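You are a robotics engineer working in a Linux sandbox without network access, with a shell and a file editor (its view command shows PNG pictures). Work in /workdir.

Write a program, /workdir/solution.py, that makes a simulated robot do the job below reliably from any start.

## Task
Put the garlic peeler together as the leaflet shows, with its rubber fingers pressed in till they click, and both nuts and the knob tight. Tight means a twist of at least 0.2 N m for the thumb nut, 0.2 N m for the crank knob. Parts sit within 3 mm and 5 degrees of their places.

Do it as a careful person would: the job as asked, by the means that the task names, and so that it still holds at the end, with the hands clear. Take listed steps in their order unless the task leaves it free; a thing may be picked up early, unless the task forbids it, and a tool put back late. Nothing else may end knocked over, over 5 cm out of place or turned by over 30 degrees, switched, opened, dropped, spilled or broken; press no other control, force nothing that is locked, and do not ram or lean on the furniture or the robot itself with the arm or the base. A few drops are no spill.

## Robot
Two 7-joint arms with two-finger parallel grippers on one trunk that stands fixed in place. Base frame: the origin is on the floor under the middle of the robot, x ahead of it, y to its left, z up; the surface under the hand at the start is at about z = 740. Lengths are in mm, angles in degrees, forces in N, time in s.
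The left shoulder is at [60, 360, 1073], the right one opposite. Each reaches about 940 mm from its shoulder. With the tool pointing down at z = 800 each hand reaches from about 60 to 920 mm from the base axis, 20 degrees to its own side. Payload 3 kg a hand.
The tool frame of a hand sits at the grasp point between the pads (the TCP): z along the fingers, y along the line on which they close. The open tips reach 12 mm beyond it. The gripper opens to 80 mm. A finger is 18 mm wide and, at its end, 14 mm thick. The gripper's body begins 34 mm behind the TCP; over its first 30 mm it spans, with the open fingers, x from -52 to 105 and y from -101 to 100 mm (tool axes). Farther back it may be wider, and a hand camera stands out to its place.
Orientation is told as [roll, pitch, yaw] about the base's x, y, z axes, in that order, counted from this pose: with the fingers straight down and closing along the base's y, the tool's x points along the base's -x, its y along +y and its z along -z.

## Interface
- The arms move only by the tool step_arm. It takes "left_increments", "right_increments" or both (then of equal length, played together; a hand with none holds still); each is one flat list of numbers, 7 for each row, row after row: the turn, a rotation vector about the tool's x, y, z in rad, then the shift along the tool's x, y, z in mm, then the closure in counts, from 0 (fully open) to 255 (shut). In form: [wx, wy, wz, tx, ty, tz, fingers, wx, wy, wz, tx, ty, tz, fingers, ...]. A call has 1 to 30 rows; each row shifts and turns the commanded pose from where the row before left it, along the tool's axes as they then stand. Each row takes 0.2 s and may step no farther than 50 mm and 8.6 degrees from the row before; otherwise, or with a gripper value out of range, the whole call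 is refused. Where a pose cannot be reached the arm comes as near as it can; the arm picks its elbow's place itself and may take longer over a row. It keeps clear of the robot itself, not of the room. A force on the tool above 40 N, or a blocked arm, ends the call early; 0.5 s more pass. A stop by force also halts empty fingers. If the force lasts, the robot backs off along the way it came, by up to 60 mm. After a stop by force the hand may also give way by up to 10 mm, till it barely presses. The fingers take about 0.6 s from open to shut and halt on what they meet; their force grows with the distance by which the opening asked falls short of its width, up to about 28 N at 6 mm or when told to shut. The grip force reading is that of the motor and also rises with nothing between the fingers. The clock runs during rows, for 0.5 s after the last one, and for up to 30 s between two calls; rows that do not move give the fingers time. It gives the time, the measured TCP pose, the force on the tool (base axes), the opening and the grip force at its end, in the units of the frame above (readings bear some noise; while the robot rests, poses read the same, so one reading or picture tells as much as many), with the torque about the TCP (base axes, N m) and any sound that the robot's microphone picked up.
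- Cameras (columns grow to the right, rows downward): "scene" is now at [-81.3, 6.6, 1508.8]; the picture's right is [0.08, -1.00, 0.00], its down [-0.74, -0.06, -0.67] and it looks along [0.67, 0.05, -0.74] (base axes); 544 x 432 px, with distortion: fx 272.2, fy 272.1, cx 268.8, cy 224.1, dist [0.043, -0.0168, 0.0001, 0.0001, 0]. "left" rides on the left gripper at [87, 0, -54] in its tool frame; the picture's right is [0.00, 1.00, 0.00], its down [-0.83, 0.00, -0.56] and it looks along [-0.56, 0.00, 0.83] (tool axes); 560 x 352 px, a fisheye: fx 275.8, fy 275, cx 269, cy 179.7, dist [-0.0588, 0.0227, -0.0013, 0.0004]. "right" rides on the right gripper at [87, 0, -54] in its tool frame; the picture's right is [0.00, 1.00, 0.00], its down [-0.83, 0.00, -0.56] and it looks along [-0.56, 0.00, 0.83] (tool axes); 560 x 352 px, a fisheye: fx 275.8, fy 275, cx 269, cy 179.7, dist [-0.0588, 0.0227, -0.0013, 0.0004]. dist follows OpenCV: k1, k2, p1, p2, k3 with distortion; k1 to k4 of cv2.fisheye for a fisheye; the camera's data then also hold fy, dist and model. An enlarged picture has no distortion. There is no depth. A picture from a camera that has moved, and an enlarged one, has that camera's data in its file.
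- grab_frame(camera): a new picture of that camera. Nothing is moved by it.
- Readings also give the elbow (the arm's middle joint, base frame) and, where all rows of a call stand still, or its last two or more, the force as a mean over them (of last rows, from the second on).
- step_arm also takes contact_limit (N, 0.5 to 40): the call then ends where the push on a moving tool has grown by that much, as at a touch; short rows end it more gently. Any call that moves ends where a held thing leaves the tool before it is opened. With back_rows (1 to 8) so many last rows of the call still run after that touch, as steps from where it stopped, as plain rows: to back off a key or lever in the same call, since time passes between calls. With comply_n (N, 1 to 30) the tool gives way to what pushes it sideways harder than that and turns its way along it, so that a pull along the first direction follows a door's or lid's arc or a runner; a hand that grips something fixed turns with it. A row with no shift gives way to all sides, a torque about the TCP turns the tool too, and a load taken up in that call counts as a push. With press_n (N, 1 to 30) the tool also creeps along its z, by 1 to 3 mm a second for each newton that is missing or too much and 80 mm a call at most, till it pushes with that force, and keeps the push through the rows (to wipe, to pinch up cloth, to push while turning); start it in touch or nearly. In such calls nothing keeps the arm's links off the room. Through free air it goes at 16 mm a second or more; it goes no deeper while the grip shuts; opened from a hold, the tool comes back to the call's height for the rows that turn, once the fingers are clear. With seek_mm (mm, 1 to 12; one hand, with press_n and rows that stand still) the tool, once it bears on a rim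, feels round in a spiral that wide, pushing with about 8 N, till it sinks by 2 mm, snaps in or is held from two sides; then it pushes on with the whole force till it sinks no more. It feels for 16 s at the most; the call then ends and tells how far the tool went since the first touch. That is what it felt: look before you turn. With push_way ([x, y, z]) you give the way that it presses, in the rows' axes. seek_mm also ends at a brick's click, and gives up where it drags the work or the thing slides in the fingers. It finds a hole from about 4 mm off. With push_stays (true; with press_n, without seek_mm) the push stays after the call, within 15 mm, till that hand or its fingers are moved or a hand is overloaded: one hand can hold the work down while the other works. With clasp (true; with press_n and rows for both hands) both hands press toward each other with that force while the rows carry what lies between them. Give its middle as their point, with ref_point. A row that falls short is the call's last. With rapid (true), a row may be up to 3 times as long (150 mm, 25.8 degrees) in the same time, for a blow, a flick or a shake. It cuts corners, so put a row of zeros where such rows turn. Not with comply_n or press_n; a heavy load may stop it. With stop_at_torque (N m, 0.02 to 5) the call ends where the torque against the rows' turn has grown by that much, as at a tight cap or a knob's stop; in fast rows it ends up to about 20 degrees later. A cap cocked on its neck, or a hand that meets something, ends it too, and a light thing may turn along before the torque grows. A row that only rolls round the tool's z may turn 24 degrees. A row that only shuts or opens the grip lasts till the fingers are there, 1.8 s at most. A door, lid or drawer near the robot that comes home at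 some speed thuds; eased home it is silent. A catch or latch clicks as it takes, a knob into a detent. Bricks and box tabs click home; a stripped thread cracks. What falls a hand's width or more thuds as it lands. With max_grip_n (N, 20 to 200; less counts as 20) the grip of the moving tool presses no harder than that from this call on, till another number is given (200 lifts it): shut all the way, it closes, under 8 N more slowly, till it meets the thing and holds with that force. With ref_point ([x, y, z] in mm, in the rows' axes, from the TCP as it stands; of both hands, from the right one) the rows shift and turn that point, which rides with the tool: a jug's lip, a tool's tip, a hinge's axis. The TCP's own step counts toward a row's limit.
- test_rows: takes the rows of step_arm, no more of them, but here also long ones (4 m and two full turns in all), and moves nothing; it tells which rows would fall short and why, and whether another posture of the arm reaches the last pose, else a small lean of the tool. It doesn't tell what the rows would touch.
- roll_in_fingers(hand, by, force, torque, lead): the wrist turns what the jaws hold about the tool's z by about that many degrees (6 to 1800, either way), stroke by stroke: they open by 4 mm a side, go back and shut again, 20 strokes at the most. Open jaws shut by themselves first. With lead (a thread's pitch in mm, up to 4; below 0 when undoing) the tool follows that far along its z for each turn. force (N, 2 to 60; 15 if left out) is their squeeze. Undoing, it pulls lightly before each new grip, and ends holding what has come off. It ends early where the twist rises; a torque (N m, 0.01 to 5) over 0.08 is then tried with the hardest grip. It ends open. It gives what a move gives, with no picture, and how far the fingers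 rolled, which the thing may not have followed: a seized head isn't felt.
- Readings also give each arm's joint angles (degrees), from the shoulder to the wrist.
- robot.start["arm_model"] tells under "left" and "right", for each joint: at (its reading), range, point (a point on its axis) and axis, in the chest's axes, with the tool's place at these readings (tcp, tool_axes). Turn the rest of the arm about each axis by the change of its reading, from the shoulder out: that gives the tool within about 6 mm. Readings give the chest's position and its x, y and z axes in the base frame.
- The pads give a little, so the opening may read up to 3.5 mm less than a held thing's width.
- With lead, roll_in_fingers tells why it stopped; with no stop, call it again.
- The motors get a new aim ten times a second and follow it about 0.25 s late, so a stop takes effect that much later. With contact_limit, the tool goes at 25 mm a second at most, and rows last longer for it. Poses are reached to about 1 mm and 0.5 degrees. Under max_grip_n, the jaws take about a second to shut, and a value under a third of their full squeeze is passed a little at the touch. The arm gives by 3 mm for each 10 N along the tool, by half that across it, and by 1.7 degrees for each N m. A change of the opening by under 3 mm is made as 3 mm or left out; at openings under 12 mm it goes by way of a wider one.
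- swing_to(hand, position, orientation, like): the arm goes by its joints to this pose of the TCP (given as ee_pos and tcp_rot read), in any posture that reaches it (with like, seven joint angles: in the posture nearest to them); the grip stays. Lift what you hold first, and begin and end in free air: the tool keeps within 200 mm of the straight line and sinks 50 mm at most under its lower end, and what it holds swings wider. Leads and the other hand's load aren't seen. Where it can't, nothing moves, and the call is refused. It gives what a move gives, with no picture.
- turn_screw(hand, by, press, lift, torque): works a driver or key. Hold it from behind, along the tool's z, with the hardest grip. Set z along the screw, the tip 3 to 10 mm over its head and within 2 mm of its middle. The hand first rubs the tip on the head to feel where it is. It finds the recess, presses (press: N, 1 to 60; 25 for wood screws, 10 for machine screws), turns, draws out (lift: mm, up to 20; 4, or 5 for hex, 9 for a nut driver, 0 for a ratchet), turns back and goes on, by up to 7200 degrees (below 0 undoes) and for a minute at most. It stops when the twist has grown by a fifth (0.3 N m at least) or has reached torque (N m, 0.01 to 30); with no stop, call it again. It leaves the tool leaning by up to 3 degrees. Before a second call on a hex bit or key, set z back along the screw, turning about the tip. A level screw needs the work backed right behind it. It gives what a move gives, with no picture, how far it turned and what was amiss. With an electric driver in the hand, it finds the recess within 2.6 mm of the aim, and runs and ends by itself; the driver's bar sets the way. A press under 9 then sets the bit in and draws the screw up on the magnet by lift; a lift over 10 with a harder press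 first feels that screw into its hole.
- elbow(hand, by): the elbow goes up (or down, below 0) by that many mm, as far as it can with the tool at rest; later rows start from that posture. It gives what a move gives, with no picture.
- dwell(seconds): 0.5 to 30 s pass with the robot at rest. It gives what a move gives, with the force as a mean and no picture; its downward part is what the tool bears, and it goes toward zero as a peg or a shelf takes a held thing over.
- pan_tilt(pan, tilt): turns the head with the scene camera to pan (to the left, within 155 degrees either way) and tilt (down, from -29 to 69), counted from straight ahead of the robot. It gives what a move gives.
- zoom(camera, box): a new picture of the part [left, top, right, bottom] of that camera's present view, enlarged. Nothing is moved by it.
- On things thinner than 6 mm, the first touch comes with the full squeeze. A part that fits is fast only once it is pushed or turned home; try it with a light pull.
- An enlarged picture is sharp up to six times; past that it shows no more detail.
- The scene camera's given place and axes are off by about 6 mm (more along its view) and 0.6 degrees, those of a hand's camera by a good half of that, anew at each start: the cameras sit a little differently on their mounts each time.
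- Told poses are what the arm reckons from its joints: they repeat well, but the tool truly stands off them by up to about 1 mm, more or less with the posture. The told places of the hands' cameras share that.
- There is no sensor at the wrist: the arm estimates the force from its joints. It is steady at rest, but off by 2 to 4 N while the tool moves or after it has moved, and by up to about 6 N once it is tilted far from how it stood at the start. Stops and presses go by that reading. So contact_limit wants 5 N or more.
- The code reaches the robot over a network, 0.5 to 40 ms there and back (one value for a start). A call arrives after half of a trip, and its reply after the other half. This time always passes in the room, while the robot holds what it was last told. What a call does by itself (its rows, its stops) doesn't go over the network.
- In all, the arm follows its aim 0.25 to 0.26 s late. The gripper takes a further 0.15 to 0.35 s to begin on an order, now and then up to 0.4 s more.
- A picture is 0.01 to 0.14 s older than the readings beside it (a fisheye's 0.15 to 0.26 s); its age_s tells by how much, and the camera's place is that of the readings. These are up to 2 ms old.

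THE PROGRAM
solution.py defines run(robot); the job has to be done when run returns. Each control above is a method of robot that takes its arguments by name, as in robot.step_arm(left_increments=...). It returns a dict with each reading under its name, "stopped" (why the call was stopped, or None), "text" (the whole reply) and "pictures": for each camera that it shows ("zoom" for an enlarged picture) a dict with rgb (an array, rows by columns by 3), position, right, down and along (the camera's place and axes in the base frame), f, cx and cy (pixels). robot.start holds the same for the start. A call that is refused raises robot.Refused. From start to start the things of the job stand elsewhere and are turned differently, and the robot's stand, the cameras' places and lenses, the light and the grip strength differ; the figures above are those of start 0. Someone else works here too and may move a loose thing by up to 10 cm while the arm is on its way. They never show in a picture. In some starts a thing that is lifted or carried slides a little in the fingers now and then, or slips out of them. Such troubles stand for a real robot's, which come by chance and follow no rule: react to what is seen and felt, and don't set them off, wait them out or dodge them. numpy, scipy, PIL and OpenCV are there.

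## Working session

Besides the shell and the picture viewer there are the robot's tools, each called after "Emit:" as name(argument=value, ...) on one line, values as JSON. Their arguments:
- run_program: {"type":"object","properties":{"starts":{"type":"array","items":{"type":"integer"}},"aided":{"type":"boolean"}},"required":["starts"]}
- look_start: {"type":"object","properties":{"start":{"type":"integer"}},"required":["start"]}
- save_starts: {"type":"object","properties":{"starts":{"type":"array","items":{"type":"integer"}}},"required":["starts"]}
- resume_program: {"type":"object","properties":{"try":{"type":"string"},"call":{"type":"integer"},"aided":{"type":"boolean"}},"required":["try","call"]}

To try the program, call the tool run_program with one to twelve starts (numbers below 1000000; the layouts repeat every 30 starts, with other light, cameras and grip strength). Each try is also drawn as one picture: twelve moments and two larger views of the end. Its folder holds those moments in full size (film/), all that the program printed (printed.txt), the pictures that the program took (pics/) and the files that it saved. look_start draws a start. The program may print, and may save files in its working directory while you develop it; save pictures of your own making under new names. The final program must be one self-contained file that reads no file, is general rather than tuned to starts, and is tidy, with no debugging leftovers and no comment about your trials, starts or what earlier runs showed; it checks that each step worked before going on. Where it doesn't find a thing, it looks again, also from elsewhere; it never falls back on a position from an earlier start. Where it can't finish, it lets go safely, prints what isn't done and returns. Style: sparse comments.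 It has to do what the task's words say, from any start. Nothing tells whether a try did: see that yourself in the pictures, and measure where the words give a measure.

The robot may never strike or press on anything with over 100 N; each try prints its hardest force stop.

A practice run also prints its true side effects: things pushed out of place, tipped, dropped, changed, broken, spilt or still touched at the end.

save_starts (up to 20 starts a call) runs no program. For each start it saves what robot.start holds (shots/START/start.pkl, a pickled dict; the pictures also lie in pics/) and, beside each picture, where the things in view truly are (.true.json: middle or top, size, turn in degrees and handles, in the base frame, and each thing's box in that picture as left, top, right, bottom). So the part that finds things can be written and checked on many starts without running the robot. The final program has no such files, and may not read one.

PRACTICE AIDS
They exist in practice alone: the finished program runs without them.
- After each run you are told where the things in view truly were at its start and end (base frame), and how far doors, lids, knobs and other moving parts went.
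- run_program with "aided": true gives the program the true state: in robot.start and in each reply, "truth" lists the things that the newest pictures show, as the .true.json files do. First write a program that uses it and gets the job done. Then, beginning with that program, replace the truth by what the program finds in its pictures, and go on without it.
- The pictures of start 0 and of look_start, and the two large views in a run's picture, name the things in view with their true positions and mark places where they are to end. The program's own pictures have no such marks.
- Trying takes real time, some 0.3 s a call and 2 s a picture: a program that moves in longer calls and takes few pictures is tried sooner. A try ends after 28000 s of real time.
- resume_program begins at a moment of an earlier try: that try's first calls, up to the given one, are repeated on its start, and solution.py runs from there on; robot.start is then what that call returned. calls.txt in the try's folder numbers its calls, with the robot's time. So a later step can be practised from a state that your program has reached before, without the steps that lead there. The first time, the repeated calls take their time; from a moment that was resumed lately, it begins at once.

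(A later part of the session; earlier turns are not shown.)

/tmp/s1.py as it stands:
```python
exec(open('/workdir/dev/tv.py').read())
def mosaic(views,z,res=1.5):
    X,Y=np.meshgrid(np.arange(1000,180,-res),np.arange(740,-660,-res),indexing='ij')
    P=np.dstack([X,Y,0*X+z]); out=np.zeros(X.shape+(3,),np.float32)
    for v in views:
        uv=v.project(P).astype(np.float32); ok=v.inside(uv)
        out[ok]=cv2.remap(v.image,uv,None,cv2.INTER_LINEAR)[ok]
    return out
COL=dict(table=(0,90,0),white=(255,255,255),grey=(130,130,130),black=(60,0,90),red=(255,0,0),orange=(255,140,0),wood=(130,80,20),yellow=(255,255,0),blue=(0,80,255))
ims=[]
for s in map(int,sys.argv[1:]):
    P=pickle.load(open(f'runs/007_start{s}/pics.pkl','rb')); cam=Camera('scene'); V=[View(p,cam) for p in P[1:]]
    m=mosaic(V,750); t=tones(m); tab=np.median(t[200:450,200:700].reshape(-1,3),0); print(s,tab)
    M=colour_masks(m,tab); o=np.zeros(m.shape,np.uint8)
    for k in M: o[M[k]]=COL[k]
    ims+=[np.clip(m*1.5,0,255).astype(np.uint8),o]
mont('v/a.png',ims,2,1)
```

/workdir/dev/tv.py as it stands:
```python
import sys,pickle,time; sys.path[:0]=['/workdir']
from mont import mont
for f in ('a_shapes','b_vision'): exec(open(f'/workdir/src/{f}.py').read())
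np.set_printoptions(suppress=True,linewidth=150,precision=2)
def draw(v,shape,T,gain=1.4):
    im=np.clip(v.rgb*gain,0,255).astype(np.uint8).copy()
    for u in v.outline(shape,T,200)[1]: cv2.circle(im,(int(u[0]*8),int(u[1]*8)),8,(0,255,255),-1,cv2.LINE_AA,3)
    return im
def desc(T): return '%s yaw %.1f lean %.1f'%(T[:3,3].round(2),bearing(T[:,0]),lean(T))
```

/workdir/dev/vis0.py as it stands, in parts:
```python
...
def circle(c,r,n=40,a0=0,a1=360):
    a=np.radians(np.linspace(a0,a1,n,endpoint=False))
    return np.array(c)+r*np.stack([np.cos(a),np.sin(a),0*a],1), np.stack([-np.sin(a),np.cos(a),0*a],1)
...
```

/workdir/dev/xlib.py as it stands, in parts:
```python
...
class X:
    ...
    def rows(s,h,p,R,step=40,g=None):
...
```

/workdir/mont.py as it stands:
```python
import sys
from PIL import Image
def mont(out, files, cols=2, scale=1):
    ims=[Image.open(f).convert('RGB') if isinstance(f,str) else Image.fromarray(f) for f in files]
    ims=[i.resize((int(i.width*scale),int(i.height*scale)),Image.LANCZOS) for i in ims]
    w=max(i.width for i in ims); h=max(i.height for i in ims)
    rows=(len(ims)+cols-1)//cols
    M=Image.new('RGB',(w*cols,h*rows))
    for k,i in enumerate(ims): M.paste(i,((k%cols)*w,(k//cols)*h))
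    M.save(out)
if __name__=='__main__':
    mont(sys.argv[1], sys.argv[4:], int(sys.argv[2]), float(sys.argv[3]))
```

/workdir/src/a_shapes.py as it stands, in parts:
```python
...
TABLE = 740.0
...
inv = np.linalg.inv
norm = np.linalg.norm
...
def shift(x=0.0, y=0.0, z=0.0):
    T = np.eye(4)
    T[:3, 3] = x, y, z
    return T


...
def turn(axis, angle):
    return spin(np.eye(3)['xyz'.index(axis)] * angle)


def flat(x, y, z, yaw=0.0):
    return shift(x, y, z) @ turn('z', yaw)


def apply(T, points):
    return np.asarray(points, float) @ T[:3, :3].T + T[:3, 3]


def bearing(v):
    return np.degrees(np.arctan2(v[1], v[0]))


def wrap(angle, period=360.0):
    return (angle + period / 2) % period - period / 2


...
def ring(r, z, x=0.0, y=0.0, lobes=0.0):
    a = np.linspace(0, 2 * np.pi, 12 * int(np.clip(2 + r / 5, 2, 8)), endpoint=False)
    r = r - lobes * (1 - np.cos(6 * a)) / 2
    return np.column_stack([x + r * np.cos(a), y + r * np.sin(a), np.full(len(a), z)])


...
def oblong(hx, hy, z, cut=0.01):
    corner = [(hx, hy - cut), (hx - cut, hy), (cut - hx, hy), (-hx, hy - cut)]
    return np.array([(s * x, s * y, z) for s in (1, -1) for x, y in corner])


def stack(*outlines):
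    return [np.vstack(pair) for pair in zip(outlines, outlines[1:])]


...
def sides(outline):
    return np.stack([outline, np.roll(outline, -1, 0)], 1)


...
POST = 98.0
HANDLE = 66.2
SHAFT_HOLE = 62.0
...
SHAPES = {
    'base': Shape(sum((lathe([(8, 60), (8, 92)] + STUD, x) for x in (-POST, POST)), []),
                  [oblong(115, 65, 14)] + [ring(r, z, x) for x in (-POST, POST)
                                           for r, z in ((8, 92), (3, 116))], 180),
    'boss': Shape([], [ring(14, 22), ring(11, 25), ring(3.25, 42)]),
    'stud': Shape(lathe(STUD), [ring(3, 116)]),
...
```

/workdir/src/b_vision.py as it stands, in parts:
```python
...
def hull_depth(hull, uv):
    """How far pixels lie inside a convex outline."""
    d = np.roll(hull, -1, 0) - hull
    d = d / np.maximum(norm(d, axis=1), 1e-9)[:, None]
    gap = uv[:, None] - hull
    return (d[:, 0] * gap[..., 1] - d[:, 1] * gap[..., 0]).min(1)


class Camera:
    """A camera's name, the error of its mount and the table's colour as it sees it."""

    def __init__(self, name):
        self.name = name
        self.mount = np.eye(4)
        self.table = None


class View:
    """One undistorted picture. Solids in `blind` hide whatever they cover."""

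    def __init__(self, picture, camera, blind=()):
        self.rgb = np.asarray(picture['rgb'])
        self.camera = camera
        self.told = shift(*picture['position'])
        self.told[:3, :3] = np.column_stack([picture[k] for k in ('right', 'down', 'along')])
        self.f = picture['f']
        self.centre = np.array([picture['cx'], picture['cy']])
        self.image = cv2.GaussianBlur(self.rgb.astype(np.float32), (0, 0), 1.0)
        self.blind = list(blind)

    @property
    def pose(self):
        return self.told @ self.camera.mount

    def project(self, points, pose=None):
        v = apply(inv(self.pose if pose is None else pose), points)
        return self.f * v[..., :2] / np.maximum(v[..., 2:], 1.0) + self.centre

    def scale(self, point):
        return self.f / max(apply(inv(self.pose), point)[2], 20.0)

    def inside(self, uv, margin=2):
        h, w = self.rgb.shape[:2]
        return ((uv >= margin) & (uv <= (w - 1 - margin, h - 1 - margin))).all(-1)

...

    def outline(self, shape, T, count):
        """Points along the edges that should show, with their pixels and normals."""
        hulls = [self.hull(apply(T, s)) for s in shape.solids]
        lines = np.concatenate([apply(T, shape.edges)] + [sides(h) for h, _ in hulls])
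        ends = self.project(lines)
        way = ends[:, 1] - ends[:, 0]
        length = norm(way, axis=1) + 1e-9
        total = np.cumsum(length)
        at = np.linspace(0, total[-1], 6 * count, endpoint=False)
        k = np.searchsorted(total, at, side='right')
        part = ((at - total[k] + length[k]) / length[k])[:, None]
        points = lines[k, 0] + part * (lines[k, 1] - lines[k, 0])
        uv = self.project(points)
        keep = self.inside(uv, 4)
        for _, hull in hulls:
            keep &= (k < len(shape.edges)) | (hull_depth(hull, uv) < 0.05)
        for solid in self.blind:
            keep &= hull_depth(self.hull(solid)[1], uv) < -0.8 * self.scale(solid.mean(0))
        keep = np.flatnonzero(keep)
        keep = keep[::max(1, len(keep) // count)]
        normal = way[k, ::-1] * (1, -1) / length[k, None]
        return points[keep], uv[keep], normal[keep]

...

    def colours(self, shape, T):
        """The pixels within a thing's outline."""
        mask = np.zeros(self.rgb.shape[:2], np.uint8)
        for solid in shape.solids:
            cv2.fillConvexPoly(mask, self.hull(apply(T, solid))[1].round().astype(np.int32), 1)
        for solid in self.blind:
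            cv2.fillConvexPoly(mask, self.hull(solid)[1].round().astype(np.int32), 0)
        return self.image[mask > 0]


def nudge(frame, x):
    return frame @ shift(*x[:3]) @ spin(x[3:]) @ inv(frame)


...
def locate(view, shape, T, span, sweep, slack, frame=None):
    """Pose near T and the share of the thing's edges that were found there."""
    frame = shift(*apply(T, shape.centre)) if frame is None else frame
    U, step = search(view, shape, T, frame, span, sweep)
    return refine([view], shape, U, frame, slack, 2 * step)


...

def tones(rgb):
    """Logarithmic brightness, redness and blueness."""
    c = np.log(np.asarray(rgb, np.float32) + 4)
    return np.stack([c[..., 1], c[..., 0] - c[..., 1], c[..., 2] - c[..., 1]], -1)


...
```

View /workdir/v/a.png

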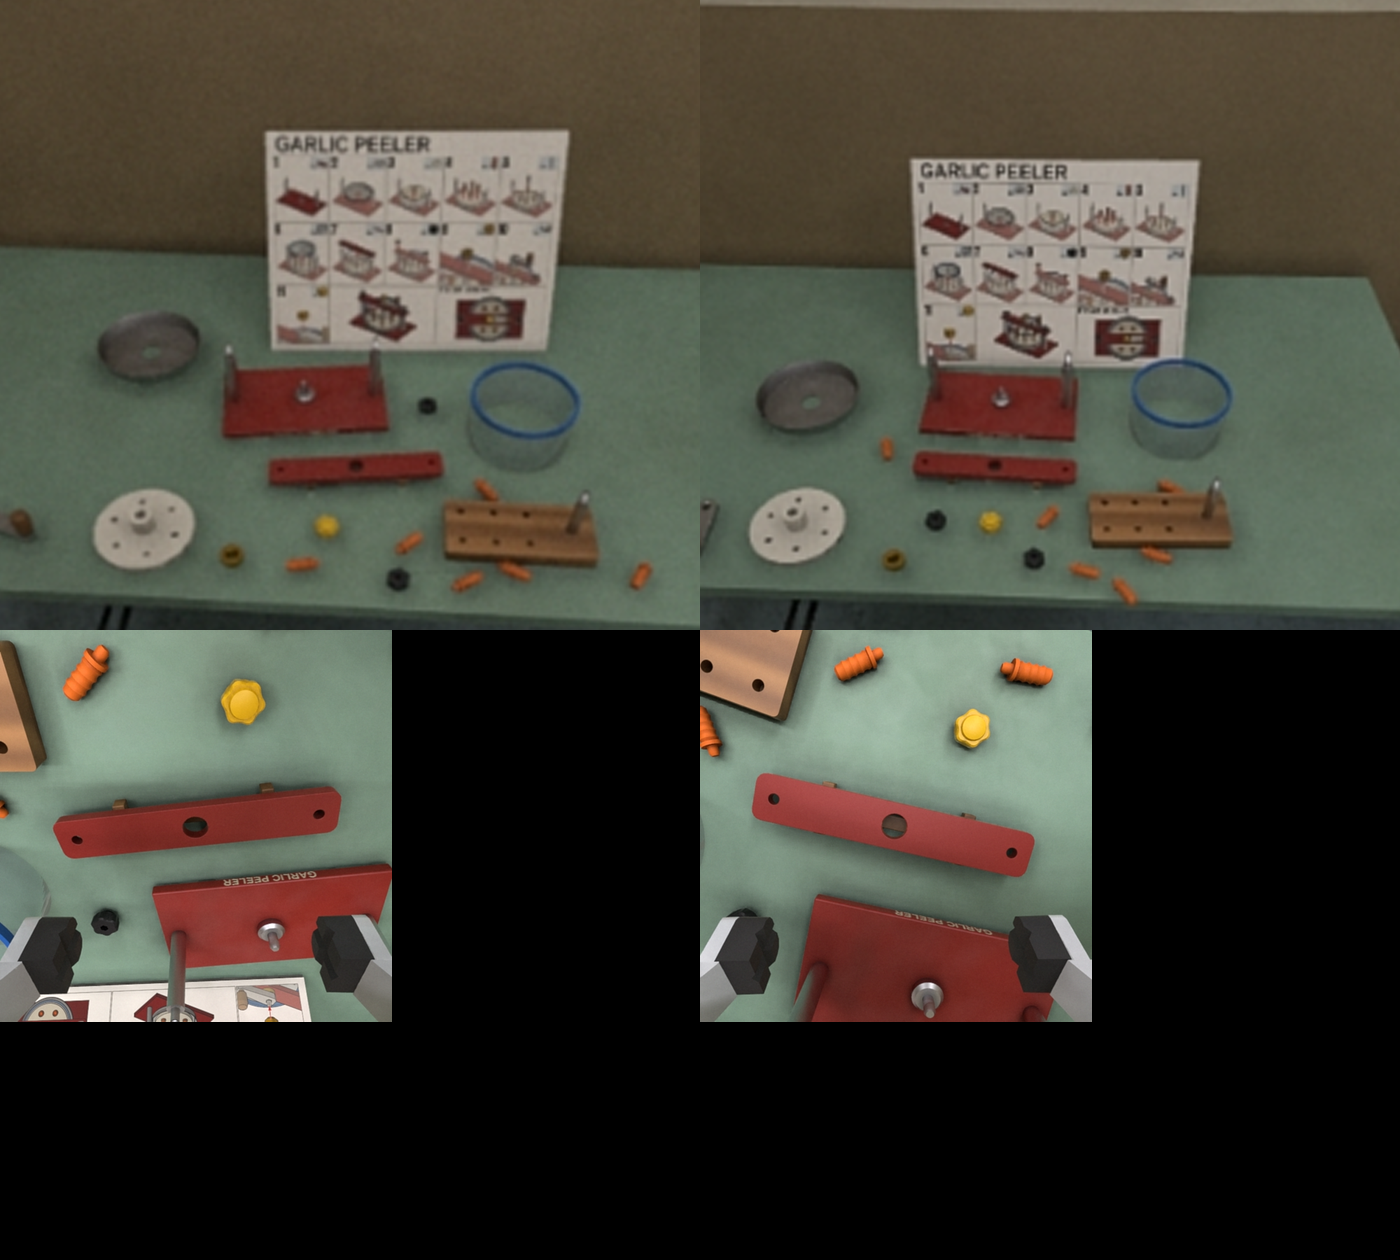

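```bash
cd /workdir && cat >> src/a_shapes.py <<'E'


def box(hx, hy, low, high, x=0.0):
    return x, hx, hy, 0.0, 0.0, low, high


def rod(r, low, high, x=0.0, bore=0.0):
    return x, 0.0, 0.0, bore, r, low, high


BODIES = {
    'base': [box(115, 65, 0, 14), rod(14, 14, 25), rod(5, 25, 42)]
            + [rod(r, low, high, x) for x in (-POST, POST) for r, low, high in ((8, 14, 92), (4, 92, 116))],
    'pan': [rod(70, 0, 2.5), rod(74, 2.5, 11, bore=68), rod(77, 11, 22, bore=71)],
    'rotor': [rod(61, 0, 10), rod(14, 10, 35)],
    'finger': [rod(4, 0, 8), rod(7.5, 8, 40)],
    'shaft': [rod(7, 0, 75), rod(4, 75, 88)],
    'drum': [rod(68.3, 0, 73, bore=64)],
    'bar': [box(113.5, 19, 0, 10)],
    'rails': [box(5, 28, 0, 18, x) for x in (-56, 56)],
    'nut': [rod(14, 0, 16)],
    'bush': [rod(10, 0, 9), rod(14, 9, 18)],
    'crank': [box(45, 12.6, 0, 10, 32), rod(11.5, 10, 48, HANDLE)],
    'knob': [rod(14.4, 0, 20)],
    'block': [box(90, 40, 0, 20)],
    'leaflet': [box(20, 215, 0, 305, 20)],
}


class Thing:
    """A part or an obstacle where it was last seen."""

    def __init__(self, kind, pose):
        self.kind = kind
        self.pose = pose
        self.shape = SHAPES.get(kind)
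        self.body = np.array(BODIES[kind], float)
        self.fitted = False
        self.solids = []
        cloud = []
        for x, hx, hy, bore, r, low, high in self.body:
            outlines = [ring(r, z, x) if r else oblong(hx, hy, z) + (x, 0, 0) for z in (low, high)]
            self.solids += [] if bore else stack(*outlines)
            cloud += [a + t * (b - a) for a, b in sides(outlines[0]) for t in np.arange(0, 1, 8 / norm(b - a))]
            cloud += list(outlines[1])
        self.cloud = np.array(cloud)
        self.radius = norm(self.cloud, axis=1).max()

    @property
    def place(self):
        return self.pose[:3, 3]

    def distance(self, points):
        px, py, pz = apply(inv(self.pose), points).T[..., None]
        x, hx, hy, bore, r, low, high = self.body.T
        across = np.maximum(corner_distance(np.abs(px - x) - hx, np.abs(py) - hy) - r, bore - np.hypot(px - x, py))
        return corner_distance(across, np.maximum(low - pz, pz - high)).min(1)


def corner_distance(a, b):
    return np.hypot(np.maximum(a, 0), np.maximum(b, 0)) + np.minimum(np.maximum(a, b), 0)


def resting(kind, x, y, yaw):
    """The pose of a thing as it is laid out on the table."""
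    if kind == 'finger':
        return flat(x, y, TABLE + 7.4, yaw) @ turn('y', 91.7) @ shift(z=-20)
    return flat(x, y, TABLE + (12 if kind == 'bar' else 0), yaw)
E
python - <<'E'
s=open('/workdir/src/b_vision.py').read()
s=s[:s.index('def tones(rgb)')].rstrip()+'\n'
s=s.replace('''class Camera:
    """A camera's name, the error of its mount and the table's colour as it sees it."""

    def __init__(self, name):
        self.name = name
        self.mount = np.eye(4)
        self.table = None


class View:
    """One undistorted picture. Solids in `blind` hide whatever they cover."""

    def __init__(self, picture, camera, blind=()):
''','''class Camera:
    def __init__(self, name):
        self.name = name
        self.mount = np.eye(4)


class View:
    """One undistorted picture. `blind` solids hide all they cover, `screens` what lies behind and below."""

    def __init__(self, picture, camera, blind=(), screens=()):
''').replace('''        self.blind = list(blind)
''','''        self.blind = [self.cover(solid) for solid in blind]
        self.screens = [self.cover(solid) for solid in screens]
        self.screens = [cover for cover in self.screens if self.shows(cover[0])]
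''').replace('''    def outline(self, shape, T, count):''','''    def shows(self, hull):
        return (hull.max(0) > 0).all() and (hull.min(0) < self.rgb.shape[1::-1]).all()

    def cover(self, solid):
        depth = apply(inv(self.pose), solid)[:, 2]
        if depth.max() < 20:
            return np.full((3, 2), -99.0), 0.0, 0.0, 0.0
        return self.hull(solid)[1], -0.8 * self.scale(solid.mean(0)), depth.min(), solid[:, 2].max()

    def unhidden(self, points, uv):
        keep = self.inside(uv, 4)
        depth = apply(inv(self.pose), points)[:, 2]
        for hull, margin, _, _ in self.blind:
            keep &= hull_depth(hull, uv) < margin
        for hull, margin, near, top in self.screens:
            behind = keep & (depth > near) & (points[:, 2] < top - 2)
            keep[behind] = hull_depth(hull, uv[behind]) < margin
        return keep

    def outline(self, shape, T, count):''').replace('''        keep = self.inside(uv, 4)
        for _, hull in hulls:
            keep &= (k < len(shape.edges)) | (hull_depth(hull, uv) < 0.05)
        for solid in self.blind:
            keep &= hull_depth(self.hull(solid)[1], uv) < -0.8 * self.scale(solid.mean(0))
''','''        keep = self.unhidden(points, uv)
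        for _, hull in hulls:
            test = keep & (k >= len(shape.edges))
            keep[test] = hull_depth(hull, uv[test]) < 0.05
''')
a=s.index('    def colours(self'); b=s.index('def nudge(')
s=s[:a].rstrip()+'\n\n\n'+s[b:]
open('/workdir/src/b_vision.py','w').write(s)
E
cat > src/c_survey.py <<'E'


# ---------------------------------------------------------------- finding things on the table

TABLE_TOP = (3.0, 3.0, 0.3, 0.01, 0.01, 10.0)
# colours, the height at which they show, and the patch they make: half length, half width, radius, bore
PATCHES = {
    'base': (('red',), 8, 115, 70, 0, 0),
    'bar': (('red',), 17, 113, 23, 0, 0),
    'block': (('wood',), 12, 90, 45, 0, 0),
    'rotor': (('white',), 8, 0, 0, 62, 0),
    'pan': (('grey',), 22, 0, 0, 77, 0),
    'drum': (('blue',), 70, 0, 0, 70, 63),
    'finger': (('orange',), 7, 12, 0, 7.5, 0),
    'knob': (('yellow',), 10, 0, 0, 15, 0),
    'bush': (('brass',), 11, 0, 0, 15, 0),
    'nut': (('black',), 8, 0, 0, 14, 0),
    'crank': (('grey', 'white', 'wood'), 10, 35, 0, 11, 0),
}


def colour_masks(image):
    c = np.log(image + 4)
    tones = np.dstack([c[..., 1], c[..., 0] - c[..., 1], c[..., 2] - c[..., 1]])
    green = (tones[..., 1] < -0.08) & (tones[..., 2] < -0.03) & (tones[..., 0] > np.percentile(c[..., 1], 25))
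    table = np.median(tones[green], 0) if green.any() else np.array([4.7, -0.16, -0.13])
    light, red, blue = np.moveaxis(tones - table, -1, 0)
    plain = (red > 0.11) & (red < 0.33) & (blue > -0.08) & (blue < 0.3)
    golden = (red > 0.15) & (red < 0.56) & (blue < -0.55)
    return {
        'table': (np.abs(red) < 0.1) & (np.abs(blue) < 0.1) & (light > -0.55),
        'white': plain & (light > 0.12),
        'grey': plain & (light <= 0.12) & (light > -0.72),
        'black': (light <= -0.72) & (red > 0.05) & (red < 0.33) & (blue > -0.05),
        'red': (red > 0.8) & (blue > -0.2),
        'orange': (red > 0.63) & (blue < -0.3),
        'wood': (red > 0.36) & (red <= 0.63) & (blue < -0.14) & (blue > -0.45),
        'yellow': golden & (light > -0.15),
        'brass': golden & (light <= 0.05),
    }|{'blue': (red < -0.2) & (blue > 0.35)}


class Chart:
    """The colours of several views, laid out on the table as seen from above."""
    STEP, FAR, LEFT, SIZE = 2.0, 1060.0, 800.0, (800, 470)

    def __init__(self, views):
        self.views = views
        self.masks = [colour_masks(view.image) for view in views]
        for view, masks in zip(views, self.masks):
            for cover in view.blind:
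                self.blank(masks, cover[0], masks, 12)
        table = cv2.morphologyEx(self.level(['table'], 0), cv2.MORPH_OPEN, np.ones((15, 15)))
        self.table = np.zeros_like(table)
        cv2.fillConvexPoly(self.table, self.largest(table), 1)

    @staticmethod
    def largest(mask, among=lambda hull: True):
        """The convex outline of the biggest patch."""
        found = cv2.findContours((mask > 0.5).astype(np.uint8), cv2.RETR_EXTERNAL, cv2.CHAIN_APPROX_SIMPLE)[0]
        hulls = [cv2.convexHull(c)[:, 0] for c in sorted(found, key=cv2.contourArea, reverse=True)]
        return next((hull for hull in hulls if among(hull)), np.zeros((1, 2), np.int32))

    @staticmethod
    def blank(masks, hull, colours, margin):
        area = np.zeros(masks['table'].shape, np.uint8)
        corners = hull.round().clip(-3000, 3000).astype(np.int32)
        cv2.fillConvexPoly(area, corners, 1)
        cv2.polylines(area, [corners], True, 1, int(2 * margin + 1))
        for colour in colours:
            masks[colour] &= area == 0

    def points(self, cells, height):
        cells = np.asarray(cells, float)
        return np.stack(np.broadcast_arrays(self.FAR - self.STEP * cells[..., 1],
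                                            self.LEFT - self.STEP * cells[..., 0], TABLE + height), -1)

    def level(self, colours, height):
        origin, across, down = self.points([(0, 0), (1, 0), (0, 1)], height)
        out = np.zeros(self.SIZE[::-1], np.float32)
        for view, masks in zip(self.views, self.masks):
            K = np.array([[view.f, 0, view.centre[0]], [0, view.f, view.centre[1]], [0, 0, 1]])
            H = K @ view.pose[:3, :3].T @ np.column_stack([across - origin, down - origin, origin - view.pose[:3, 3]])
            mask = cv2.blur(np.any([masks[c] for c in colours], 0).astype(np.float32), (3, 3))
            out = np.maximum(out, cv2.warpPerspective(mask, H, self.SIZE, flags=cv2.WARP_INVERSE_MAP | 1))
        return out

    def erase(self, thing, spare=()):
        for view, masks in zip(self.views, self.masks):
            for solid in thing.solids if thing.kind in ('base', 'leaflet') else [thing.cloud]:
                hull, _, near, _ = view.cover(apply(thing.pose, solid))
                if near > 20 and view.shows(hull):
                    self.blank(masks, hull, set(masks) - set(spare), 3 * view.scale(thing.place))

    def leaflet(self):
        """The leaflet stands on the long near edge of the biggest white patch at the back."""
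        white = cv2.morphologyEx(self.level(['white'], 1), cv2.MORPH_OPEN, np.ones((5, 5)))
        hull = self.largest(white, lambda hull: hull[:, 1].max() < 260 and cv2.contourArea(hull) > 3000)
        edges = sides(self.points(cv2.approxPolyDP(hull, 4, True)[:, 0], 0))
        edges = [(a, b) for a, b in edges if abs(b[1] - a[1]) > 200]
        if not edges:
            return None
        a, b = min(edges, key=lambda edge: edge[0][0] + edge[1][0])
        return Thing('leaflet', flat(*(a + b) / 2, wrap(bearing(b - a) + 90, 180)) @ turn('y', 28))

    def peak(self, kind):
        """Where the colours fill the kind's patch best, and how well."""
        colours, height, hx, hy, r, bore = PATCHES[kind]
        mask = self.level(colours, height) * (1 if kind == 'drum' else self.table)
        half = int((np.hypot(hx, hy) + r + 12) / self.STEP)
        x, y = -self.STEP * np.mgrid[-half:half + 1, -half:half + 1]
        best = (0.0, None, 0.0)
        for yaw in np.arange(0, 180 if hx else 1, 6):
            c, s = np.cos(np.radians(yaw)), np.sin(np.radians(yaw))
            d = corner_distance(np.abs(c * x + s * y) - hx, np.abs(c * y - s * x) - hy) - r
            d = np.maximum(d, bore - np.hypot(x, y)) if bore else d
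            patch, band = d <= 0, (d > 3) & (d < 10)
            score = cv2.filter2D(mask, -1, patch / patch.sum() - 0.7 * band / band.sum(), borderType=0)
            _, top, _, cell = cv2.minMaxLoc(score)
            best = max(best, (top, self.points(cell, 0), yaw), key=lambda b: b[0])
        return best

    def clearest(self, point):
        def off_centre(view):
            size = np.array(view.rgb.shape[1::-1])
            uv = view.project(point[None])
            return np.abs(uv / size - 0.5).max() + 1 - view.unhidden(point[None], uv)[0]
        return min(self.views, key=off_centre)

    def find(self, kind):
        """The best likeness of this kind that is not yet accounted for."""
        fill, (x, y, _), yaw = self.peak(kind)
        if fill < (0.2 if kind == 'finger' else 0.4):
            return None
        shape, fits = SHAPES[kind], []
        for a in (0, 180) if kind in ('finger', 'crank', 'block') else (0,):
            T = resting(kind, x, y, yaw + a) @ shift(x=-32 if kind == 'crank' else 0)
            view = self.clearest(apply(T, shape.centre))
            fits.append(locate(view, shape, T, 9, 30 if shape.period == 60 else 7, TABLE_TOP))
        thing = Thing(kind, max(fits, key=lambda fit: fit[1])[0])
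        self.account(thing)
        return thing

    def account(self, thing):
        small = ['orange', 'yellow', 'brass'] if thing.radius > 50 and not thing.fitted else []
        for part in [thing] + belongings(thing):
            self.erase(part, small + ['black'] * (thing.kind == 'drum'))


def belongings(thing):
    """What stands with a thing as it is laid out."""
    if thing.kind == 'block':
        return [Thing('shaft', thing.pose @ flat(SHAFT_HOLE, 0, 6))]
    if thing.kind == 'bar' and not thing.fitted:
        return [Thing('rails', thing.pose @ shift(z=-12))]
    return []
E
sed -i "s/^    }|{'blue': (red < -0.2) & (blue > 0.35)}/        'blue': (red < -0.2) \& (blue > 0.35),\n    }/" src/c_survey.py
sed -i "s/best = (0.0, None, 0.0)/best = (0.0, np.zeros(3), 0.0)/" src/c_survey.py
sed -i "s/for f in ('a_shapes','b_vision')/for f in ('a_shapes','b_vision','c_survey')/" dev/tv.py
cat > /tmp/s4.py <<'E'
exec(open('/tmp/s1.py').read().split('ims=[]')[0])
import json
NAMES={'peeler base':'base','skin pan':'pan','peeler rotor':'rotor','drive shaft':'shaft','peeling drum':'drum','bearing bar':'bar','brass bush':'bush','peeler crank':'crank','rubber finger':'finger','thumb nut':'nut'}
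ims=[]
for s in map(int,sys.argv[1:]):
    t0=time.time()
    P=pickle.load(open(f'runs/007_start{s}/pics.pkl','rb')); cam=Camera('scene'); V=[View(p,cam) for p in P[1:]]
    ch=Chart(V); th=[ch.leaflet()]; ch.account(th[0])
    pk=ch.peak; fills=[]
    def peak(k): r=pk(k); fills.append(round(r[0],2)); return r
    ch.peak=peak
    for k in PATCHES:
        for i in range({'finger':7,'nut':3}.get(k,1)):
            t=ch.find(k)
            if t: th+=[t]+belongings(t)
    tr=json.load(open(f'shots/{s}/pics/000_scene.true.json'))['things']; rows=[]
    for q in tr:
        k=NAMES.get(q['name']); c=[t for t in th if t.kind==k]
        if not k: continue
        if not c: print('MISSING',k); continue
        ce=lambda t:apply(t.pose,[32 if k=='crank' else 0,0,20 if k=='finger' else 0])[:2]
        t=min(c,key=lambda t:norm(ce(t)-q['centre'][:2]))
        per={'finger':360,'pan':1,'drum':1,'bush':1}.get(k,t.shape.period)
        rows.append((k,*q['centre'][:2],*(ce(t)-q['centre'][:2]),wrap(bearing(t.pose[:,2 if k=='finger' else 0])-q['yaw'],per)))
    A=np.array([[1,r[1]/500,r[2]/500] for r in rows]); B=np.array([r[3:5] for r in rows]); co=np.linalg.lstsq(A,B,rcond=None)[0]; R=B-A@co
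    print(s,'t %.1f'%(time.time()-t0),'off',B.mean(0),len(th),[(r[0],e.round(1).tolist(),round(r[5])) for r,e in zip(rows,R) if norm(e)>2.5 or abs(r[5])>5],np.array(fills))
    m=np.clip(mosaic(V,750)*1.5,0,255).astype(np.uint8); o=V[0].pose[:3,3]
    for t in th:
        for p in apply(t.pose,t.cloud):
            p=o+(p-o)*(750-o[2])/(p[2]-o[2]); cv2.circle(m,(int((740-p[1])/1.5),int((1000-p[0])/1.5)),0,(0,255,255))
    ims.append(m)
mont('v/a.png',ims[:4],2,1)
E
python /tmp/s4.py 7 8 16 14 0 2 3 6 13 15 17 18
```

```text
7 t 5.6 off [-0.32  1.46] 20 [('finger', [0.2, 0.7], -83)] [0.87 0.87 0.93 0.94 0.95 0.87 0.9  0.87 0.85 0.84 0.83 0.63 0.07 0.88 0.82 0.94 0.93 0.24 0.83]
8 t 5.4 off [ 1.14 -2.01] 20 [('finger', [-0.5, 0.3], -81), ('finger', [-0.6, -0.8], 83)] [0.86 0.91 0.91 0.91 0.92 0.7  0.95 0.9  0.88 0.88 0.84 0.78 0.08 0.89 0.85 0.94 0.92 0.22 0.8 ]
16 t 5.5 off [ 2.12 -3.19] 20 [('rotor', [-2.7, 0.2], -1), ('drum', [-5.1, 0.4], 0), ('crank', [4.0, -1.7], 14), ('finger', [2.7, -1.1], -2)] [0.87 0.91 0.92 0.93 0.93 0.83 0.94 0.94 0.93 0.88 0.84 0.84 0.05 0.86 0.88 0.92 0.91 0.17 0.72]
14 t 5.6 off [-17.28   6.21] 20 [('finger', [-0.0, -0.2], 82)] [0.85 0.88 0.94 0.94 0.91 0.74 0.93 0.92 0.88 0.85 0.81 0.8  0.07 0.89 0.87 0.91 0.9  0.27 0.83]
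0 t 5.6 off [ 29.06 -27.92] 20 [('base', [-17.6, 11.6], -1), ('pan', [-70.2, 45.7], 0), ('rotor', [-123.9, 81.2], 0), ('shaft', [38.6, -25.3], -1), ('drum', [62.8, -41.0], 0), ('bar', [-23.2, 14.8], -1), ('bush', [-97.9, 63.9], 0), ('crank', [272.4, -178.3], 121), ('finger', [50.4, -33.4], 0), ('finger', [4.8, -3.3], -3), ('finger', [-16.7, 10.8], 2), ('finger', [-71.5, 47.1], -2), ('finger', [-26.1, 17.3], 1), ('finger', [24.5, -15.6], -1), ('nut', [-41.6, 27.3], -3), ('nut', [35.2, -23.0], 2)] [0.87 0.92 0.95 0.92 0.9  0.89 0.94 0.92 0.87 0.86 0.85 0.81 0.07 0.89 0.83 0.93 0.91 0.24 0.88]
2 t 5.5 off [26.79 -8.55] 20 [('base', [-30.6, 5.4], 0), ('pan', [-115.3, 20.8], 0), ('rotor', [-116.3, 21.1], 0), ('shaft', [22.5, -4.8], 0), ('drum', [32.6, -6.4], 0), ('bar', [-51.0, 9.0], 0), ('bush', [-47.9, 8.4], 0), ('crank', [377.1, -67.3], -148), ('finger', [25.6, -4.2], -1), ('finger', [-66.5, 12.1], 0), ('finger', [35.8, -6.5], -1), ('finger', [41.8, -7.1], 0), ('finger', [-84.6, 14.7], -1), ('finger', [66.0, -11.3], 1), ('nut', [8.6, -1.3], 1), ('nut', [-97.8, 17.2], 1)] [0.87 0.89 0.94 0.92 0.94 0.89 0.92 0.91 0.87 0.86 0.81 0.81 0.07 0.88 0.84 0.92 0.91 0.18 0.86]
3 t 5.6 off [ 5.53 -3.02] 20 [('drum', [-5.8, 1.1], 0), ('finger', [3.4, -0.4], 4)] [0.87 0.88 0.93 0.89 0.95 0.87 0.92 0.9  0.86 0.86 0.85 0.85 0.07 0.86 0.83 0.94 0.94 0.16 0.8 ]
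MISSING shaft
6 t 4.5 off [-54.5   62.89] 13 [('base', [55.8, -60.8], 0), ('pan', [3.9, 24.7], 0), ('rotor', [-33.4, 32.3], 0), ('drum', [111.9, -140.4], 0), ('bar', [27.9, -49.2], 0), ('bush', [29.8, -72.9], 0), ('crank', [-57.7, 98.0], 0), ('finger', [-22.9, 77.9], 25), ('finger', [55.5, 38.6], 114), ('finger', [-53.4, 103.3], 164), ('finger', [-98.8, 77.7], 157), ('finger', [14.5, -61.1], -2), ('finger', [-57.2, 11.1], 179), ('nut', [23.3, -57.1], -1), ('nut', [0.8, -22.1], -2)] [0.7  0.91 0.29 0.91 0.93 0.75 0.87 0.17 0.17 0.17 0.17 0.17 0.17 0.87 0.87 0.95 0.94 0.16 0.81]
13 t 5.5 off [5.18 2.84] 20 [('finger', [0.3, -0.2], 81)] [0.88 0.84 0.92 0.9  0.95 0.88 0.85 0.84 0.83 0.82 0.81 0.81 0.07 0.82 0.74 0.96 0.93 0.23 0.82]
15 t 5.4 off [11.98 12.98] 20 [] [0.87 0.89 0.96 0.91 0.93 0.89 0.93 0.92 0.88 0.87 0.85 0.84 0.07 0.79 0.9  0.95 0.94 0.16 0.8 ]
17 t 5.0 off [9.19 5.9 ] 20 [('drum', [-4.5, 1.1], 0), ('finger', [2.3, -1.0], 0)] [0.88 0.92 0.96 0.92 0.92 0.81 0.95 0.93 0.9  0.86 0.84 0.83 0.04 0.86 0.73 0.93 0.92 0.15 0.83]
18 t 5.0 off [-14.94 -52.25] 20 [('base', [54.3, 140.8], 0), ('pan', [89.4, 239.3], 0), ('rotor', [43.6, 119.0], 0), ('shaft', [-25.7, -69.6], 1), ('drum', [14.6, 54.0], 0), ('bar', [28.4, 76.3], 1), ('bush', [70.8, 192.6], 0), ('crank', [-217.1, -585.5], 11), ('finger', [11.2, 25.5], 1), ('finger', [-1.9, -11.2], 0), ('finger', [-9.3, -23.4], 0), ('finger', [2.3, 2.0], 179), ('finger', [-4.8, -12.1], 0), ('finger', [-44.3, -120.2], 1), ('nut', [-26.7, -71.0], 0), ('nut', [15.2, 43.7], -1)] [0.88 0.87 0.95 0.94 0.94 0.83 0.93 0.91 0.9  0.87 0.87 0.85 0.07 0.64 0.9  0.93 0.93 0.26 0.86]
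```

View /workdir/v/a.png

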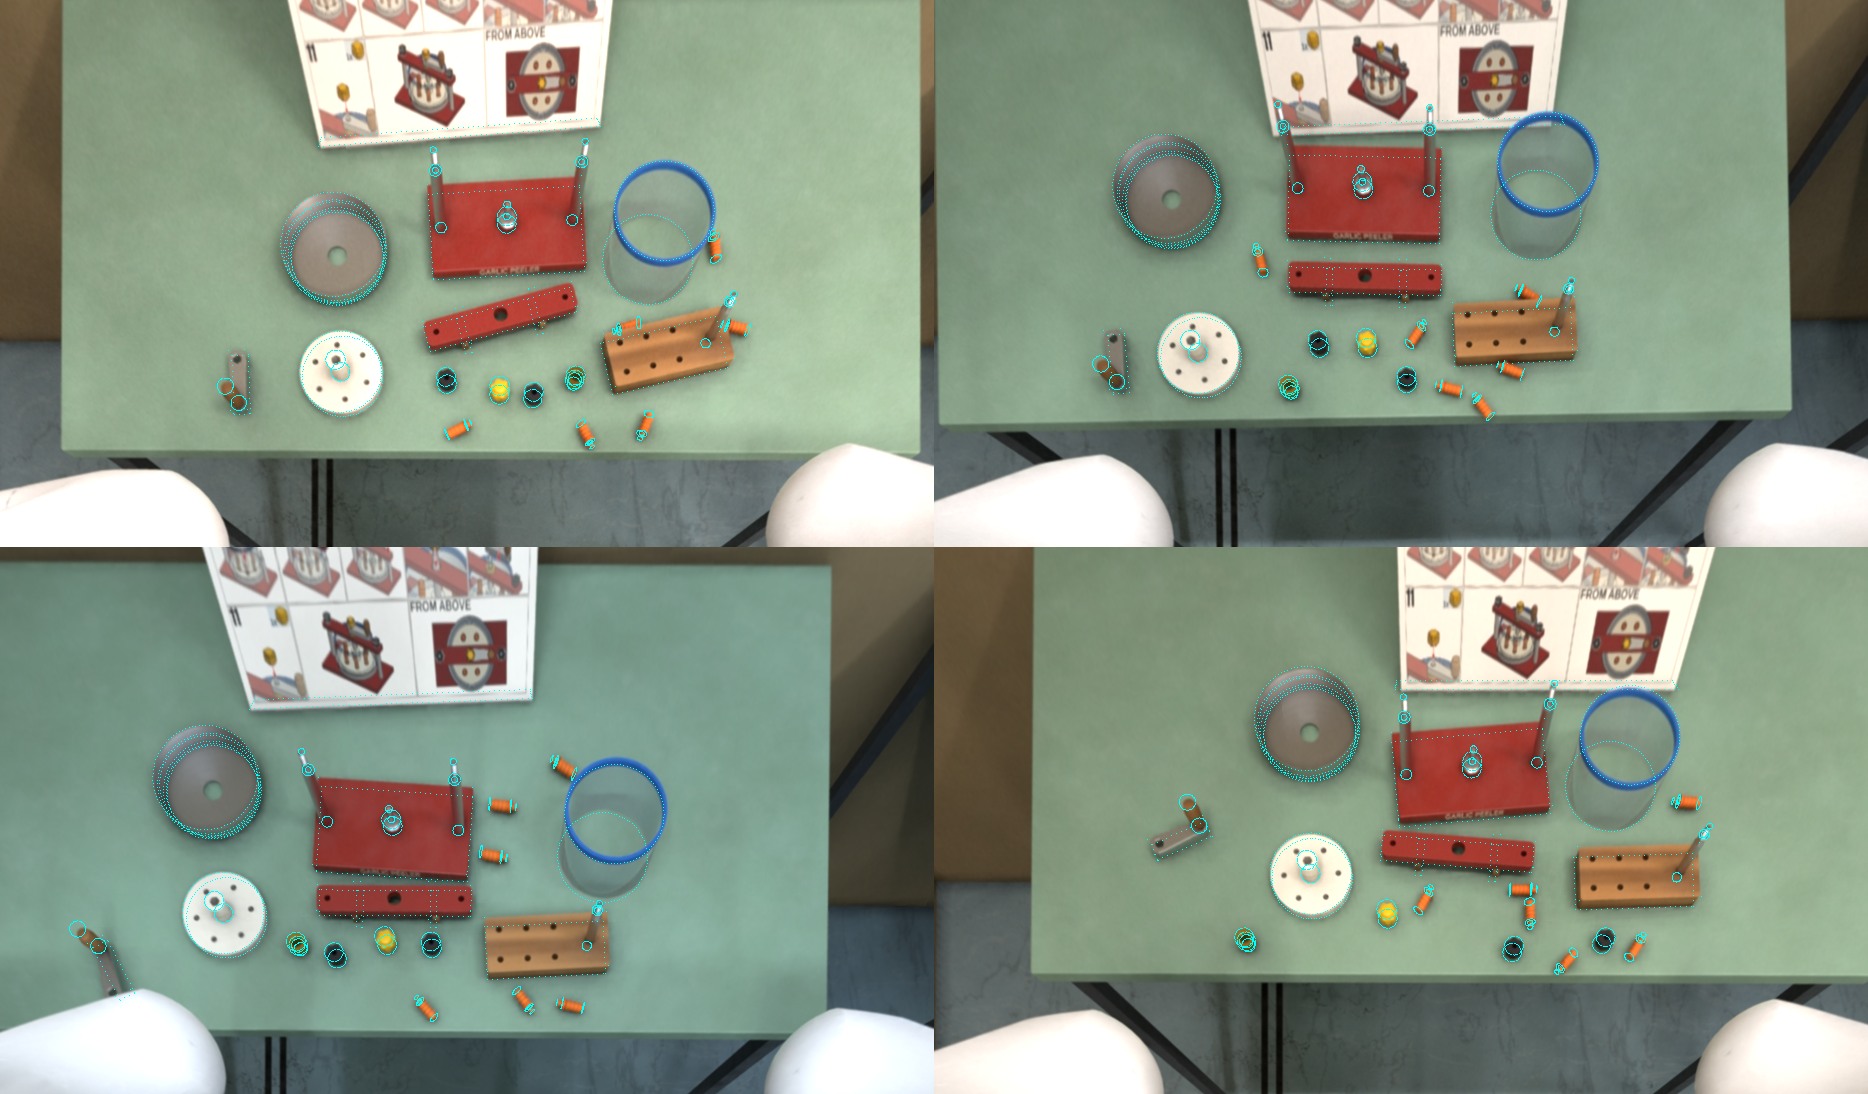

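```bash
cd /workdir && python /tmp/s4.py 0 2 6 18 >/dev/null
```

```text
(no output)
```

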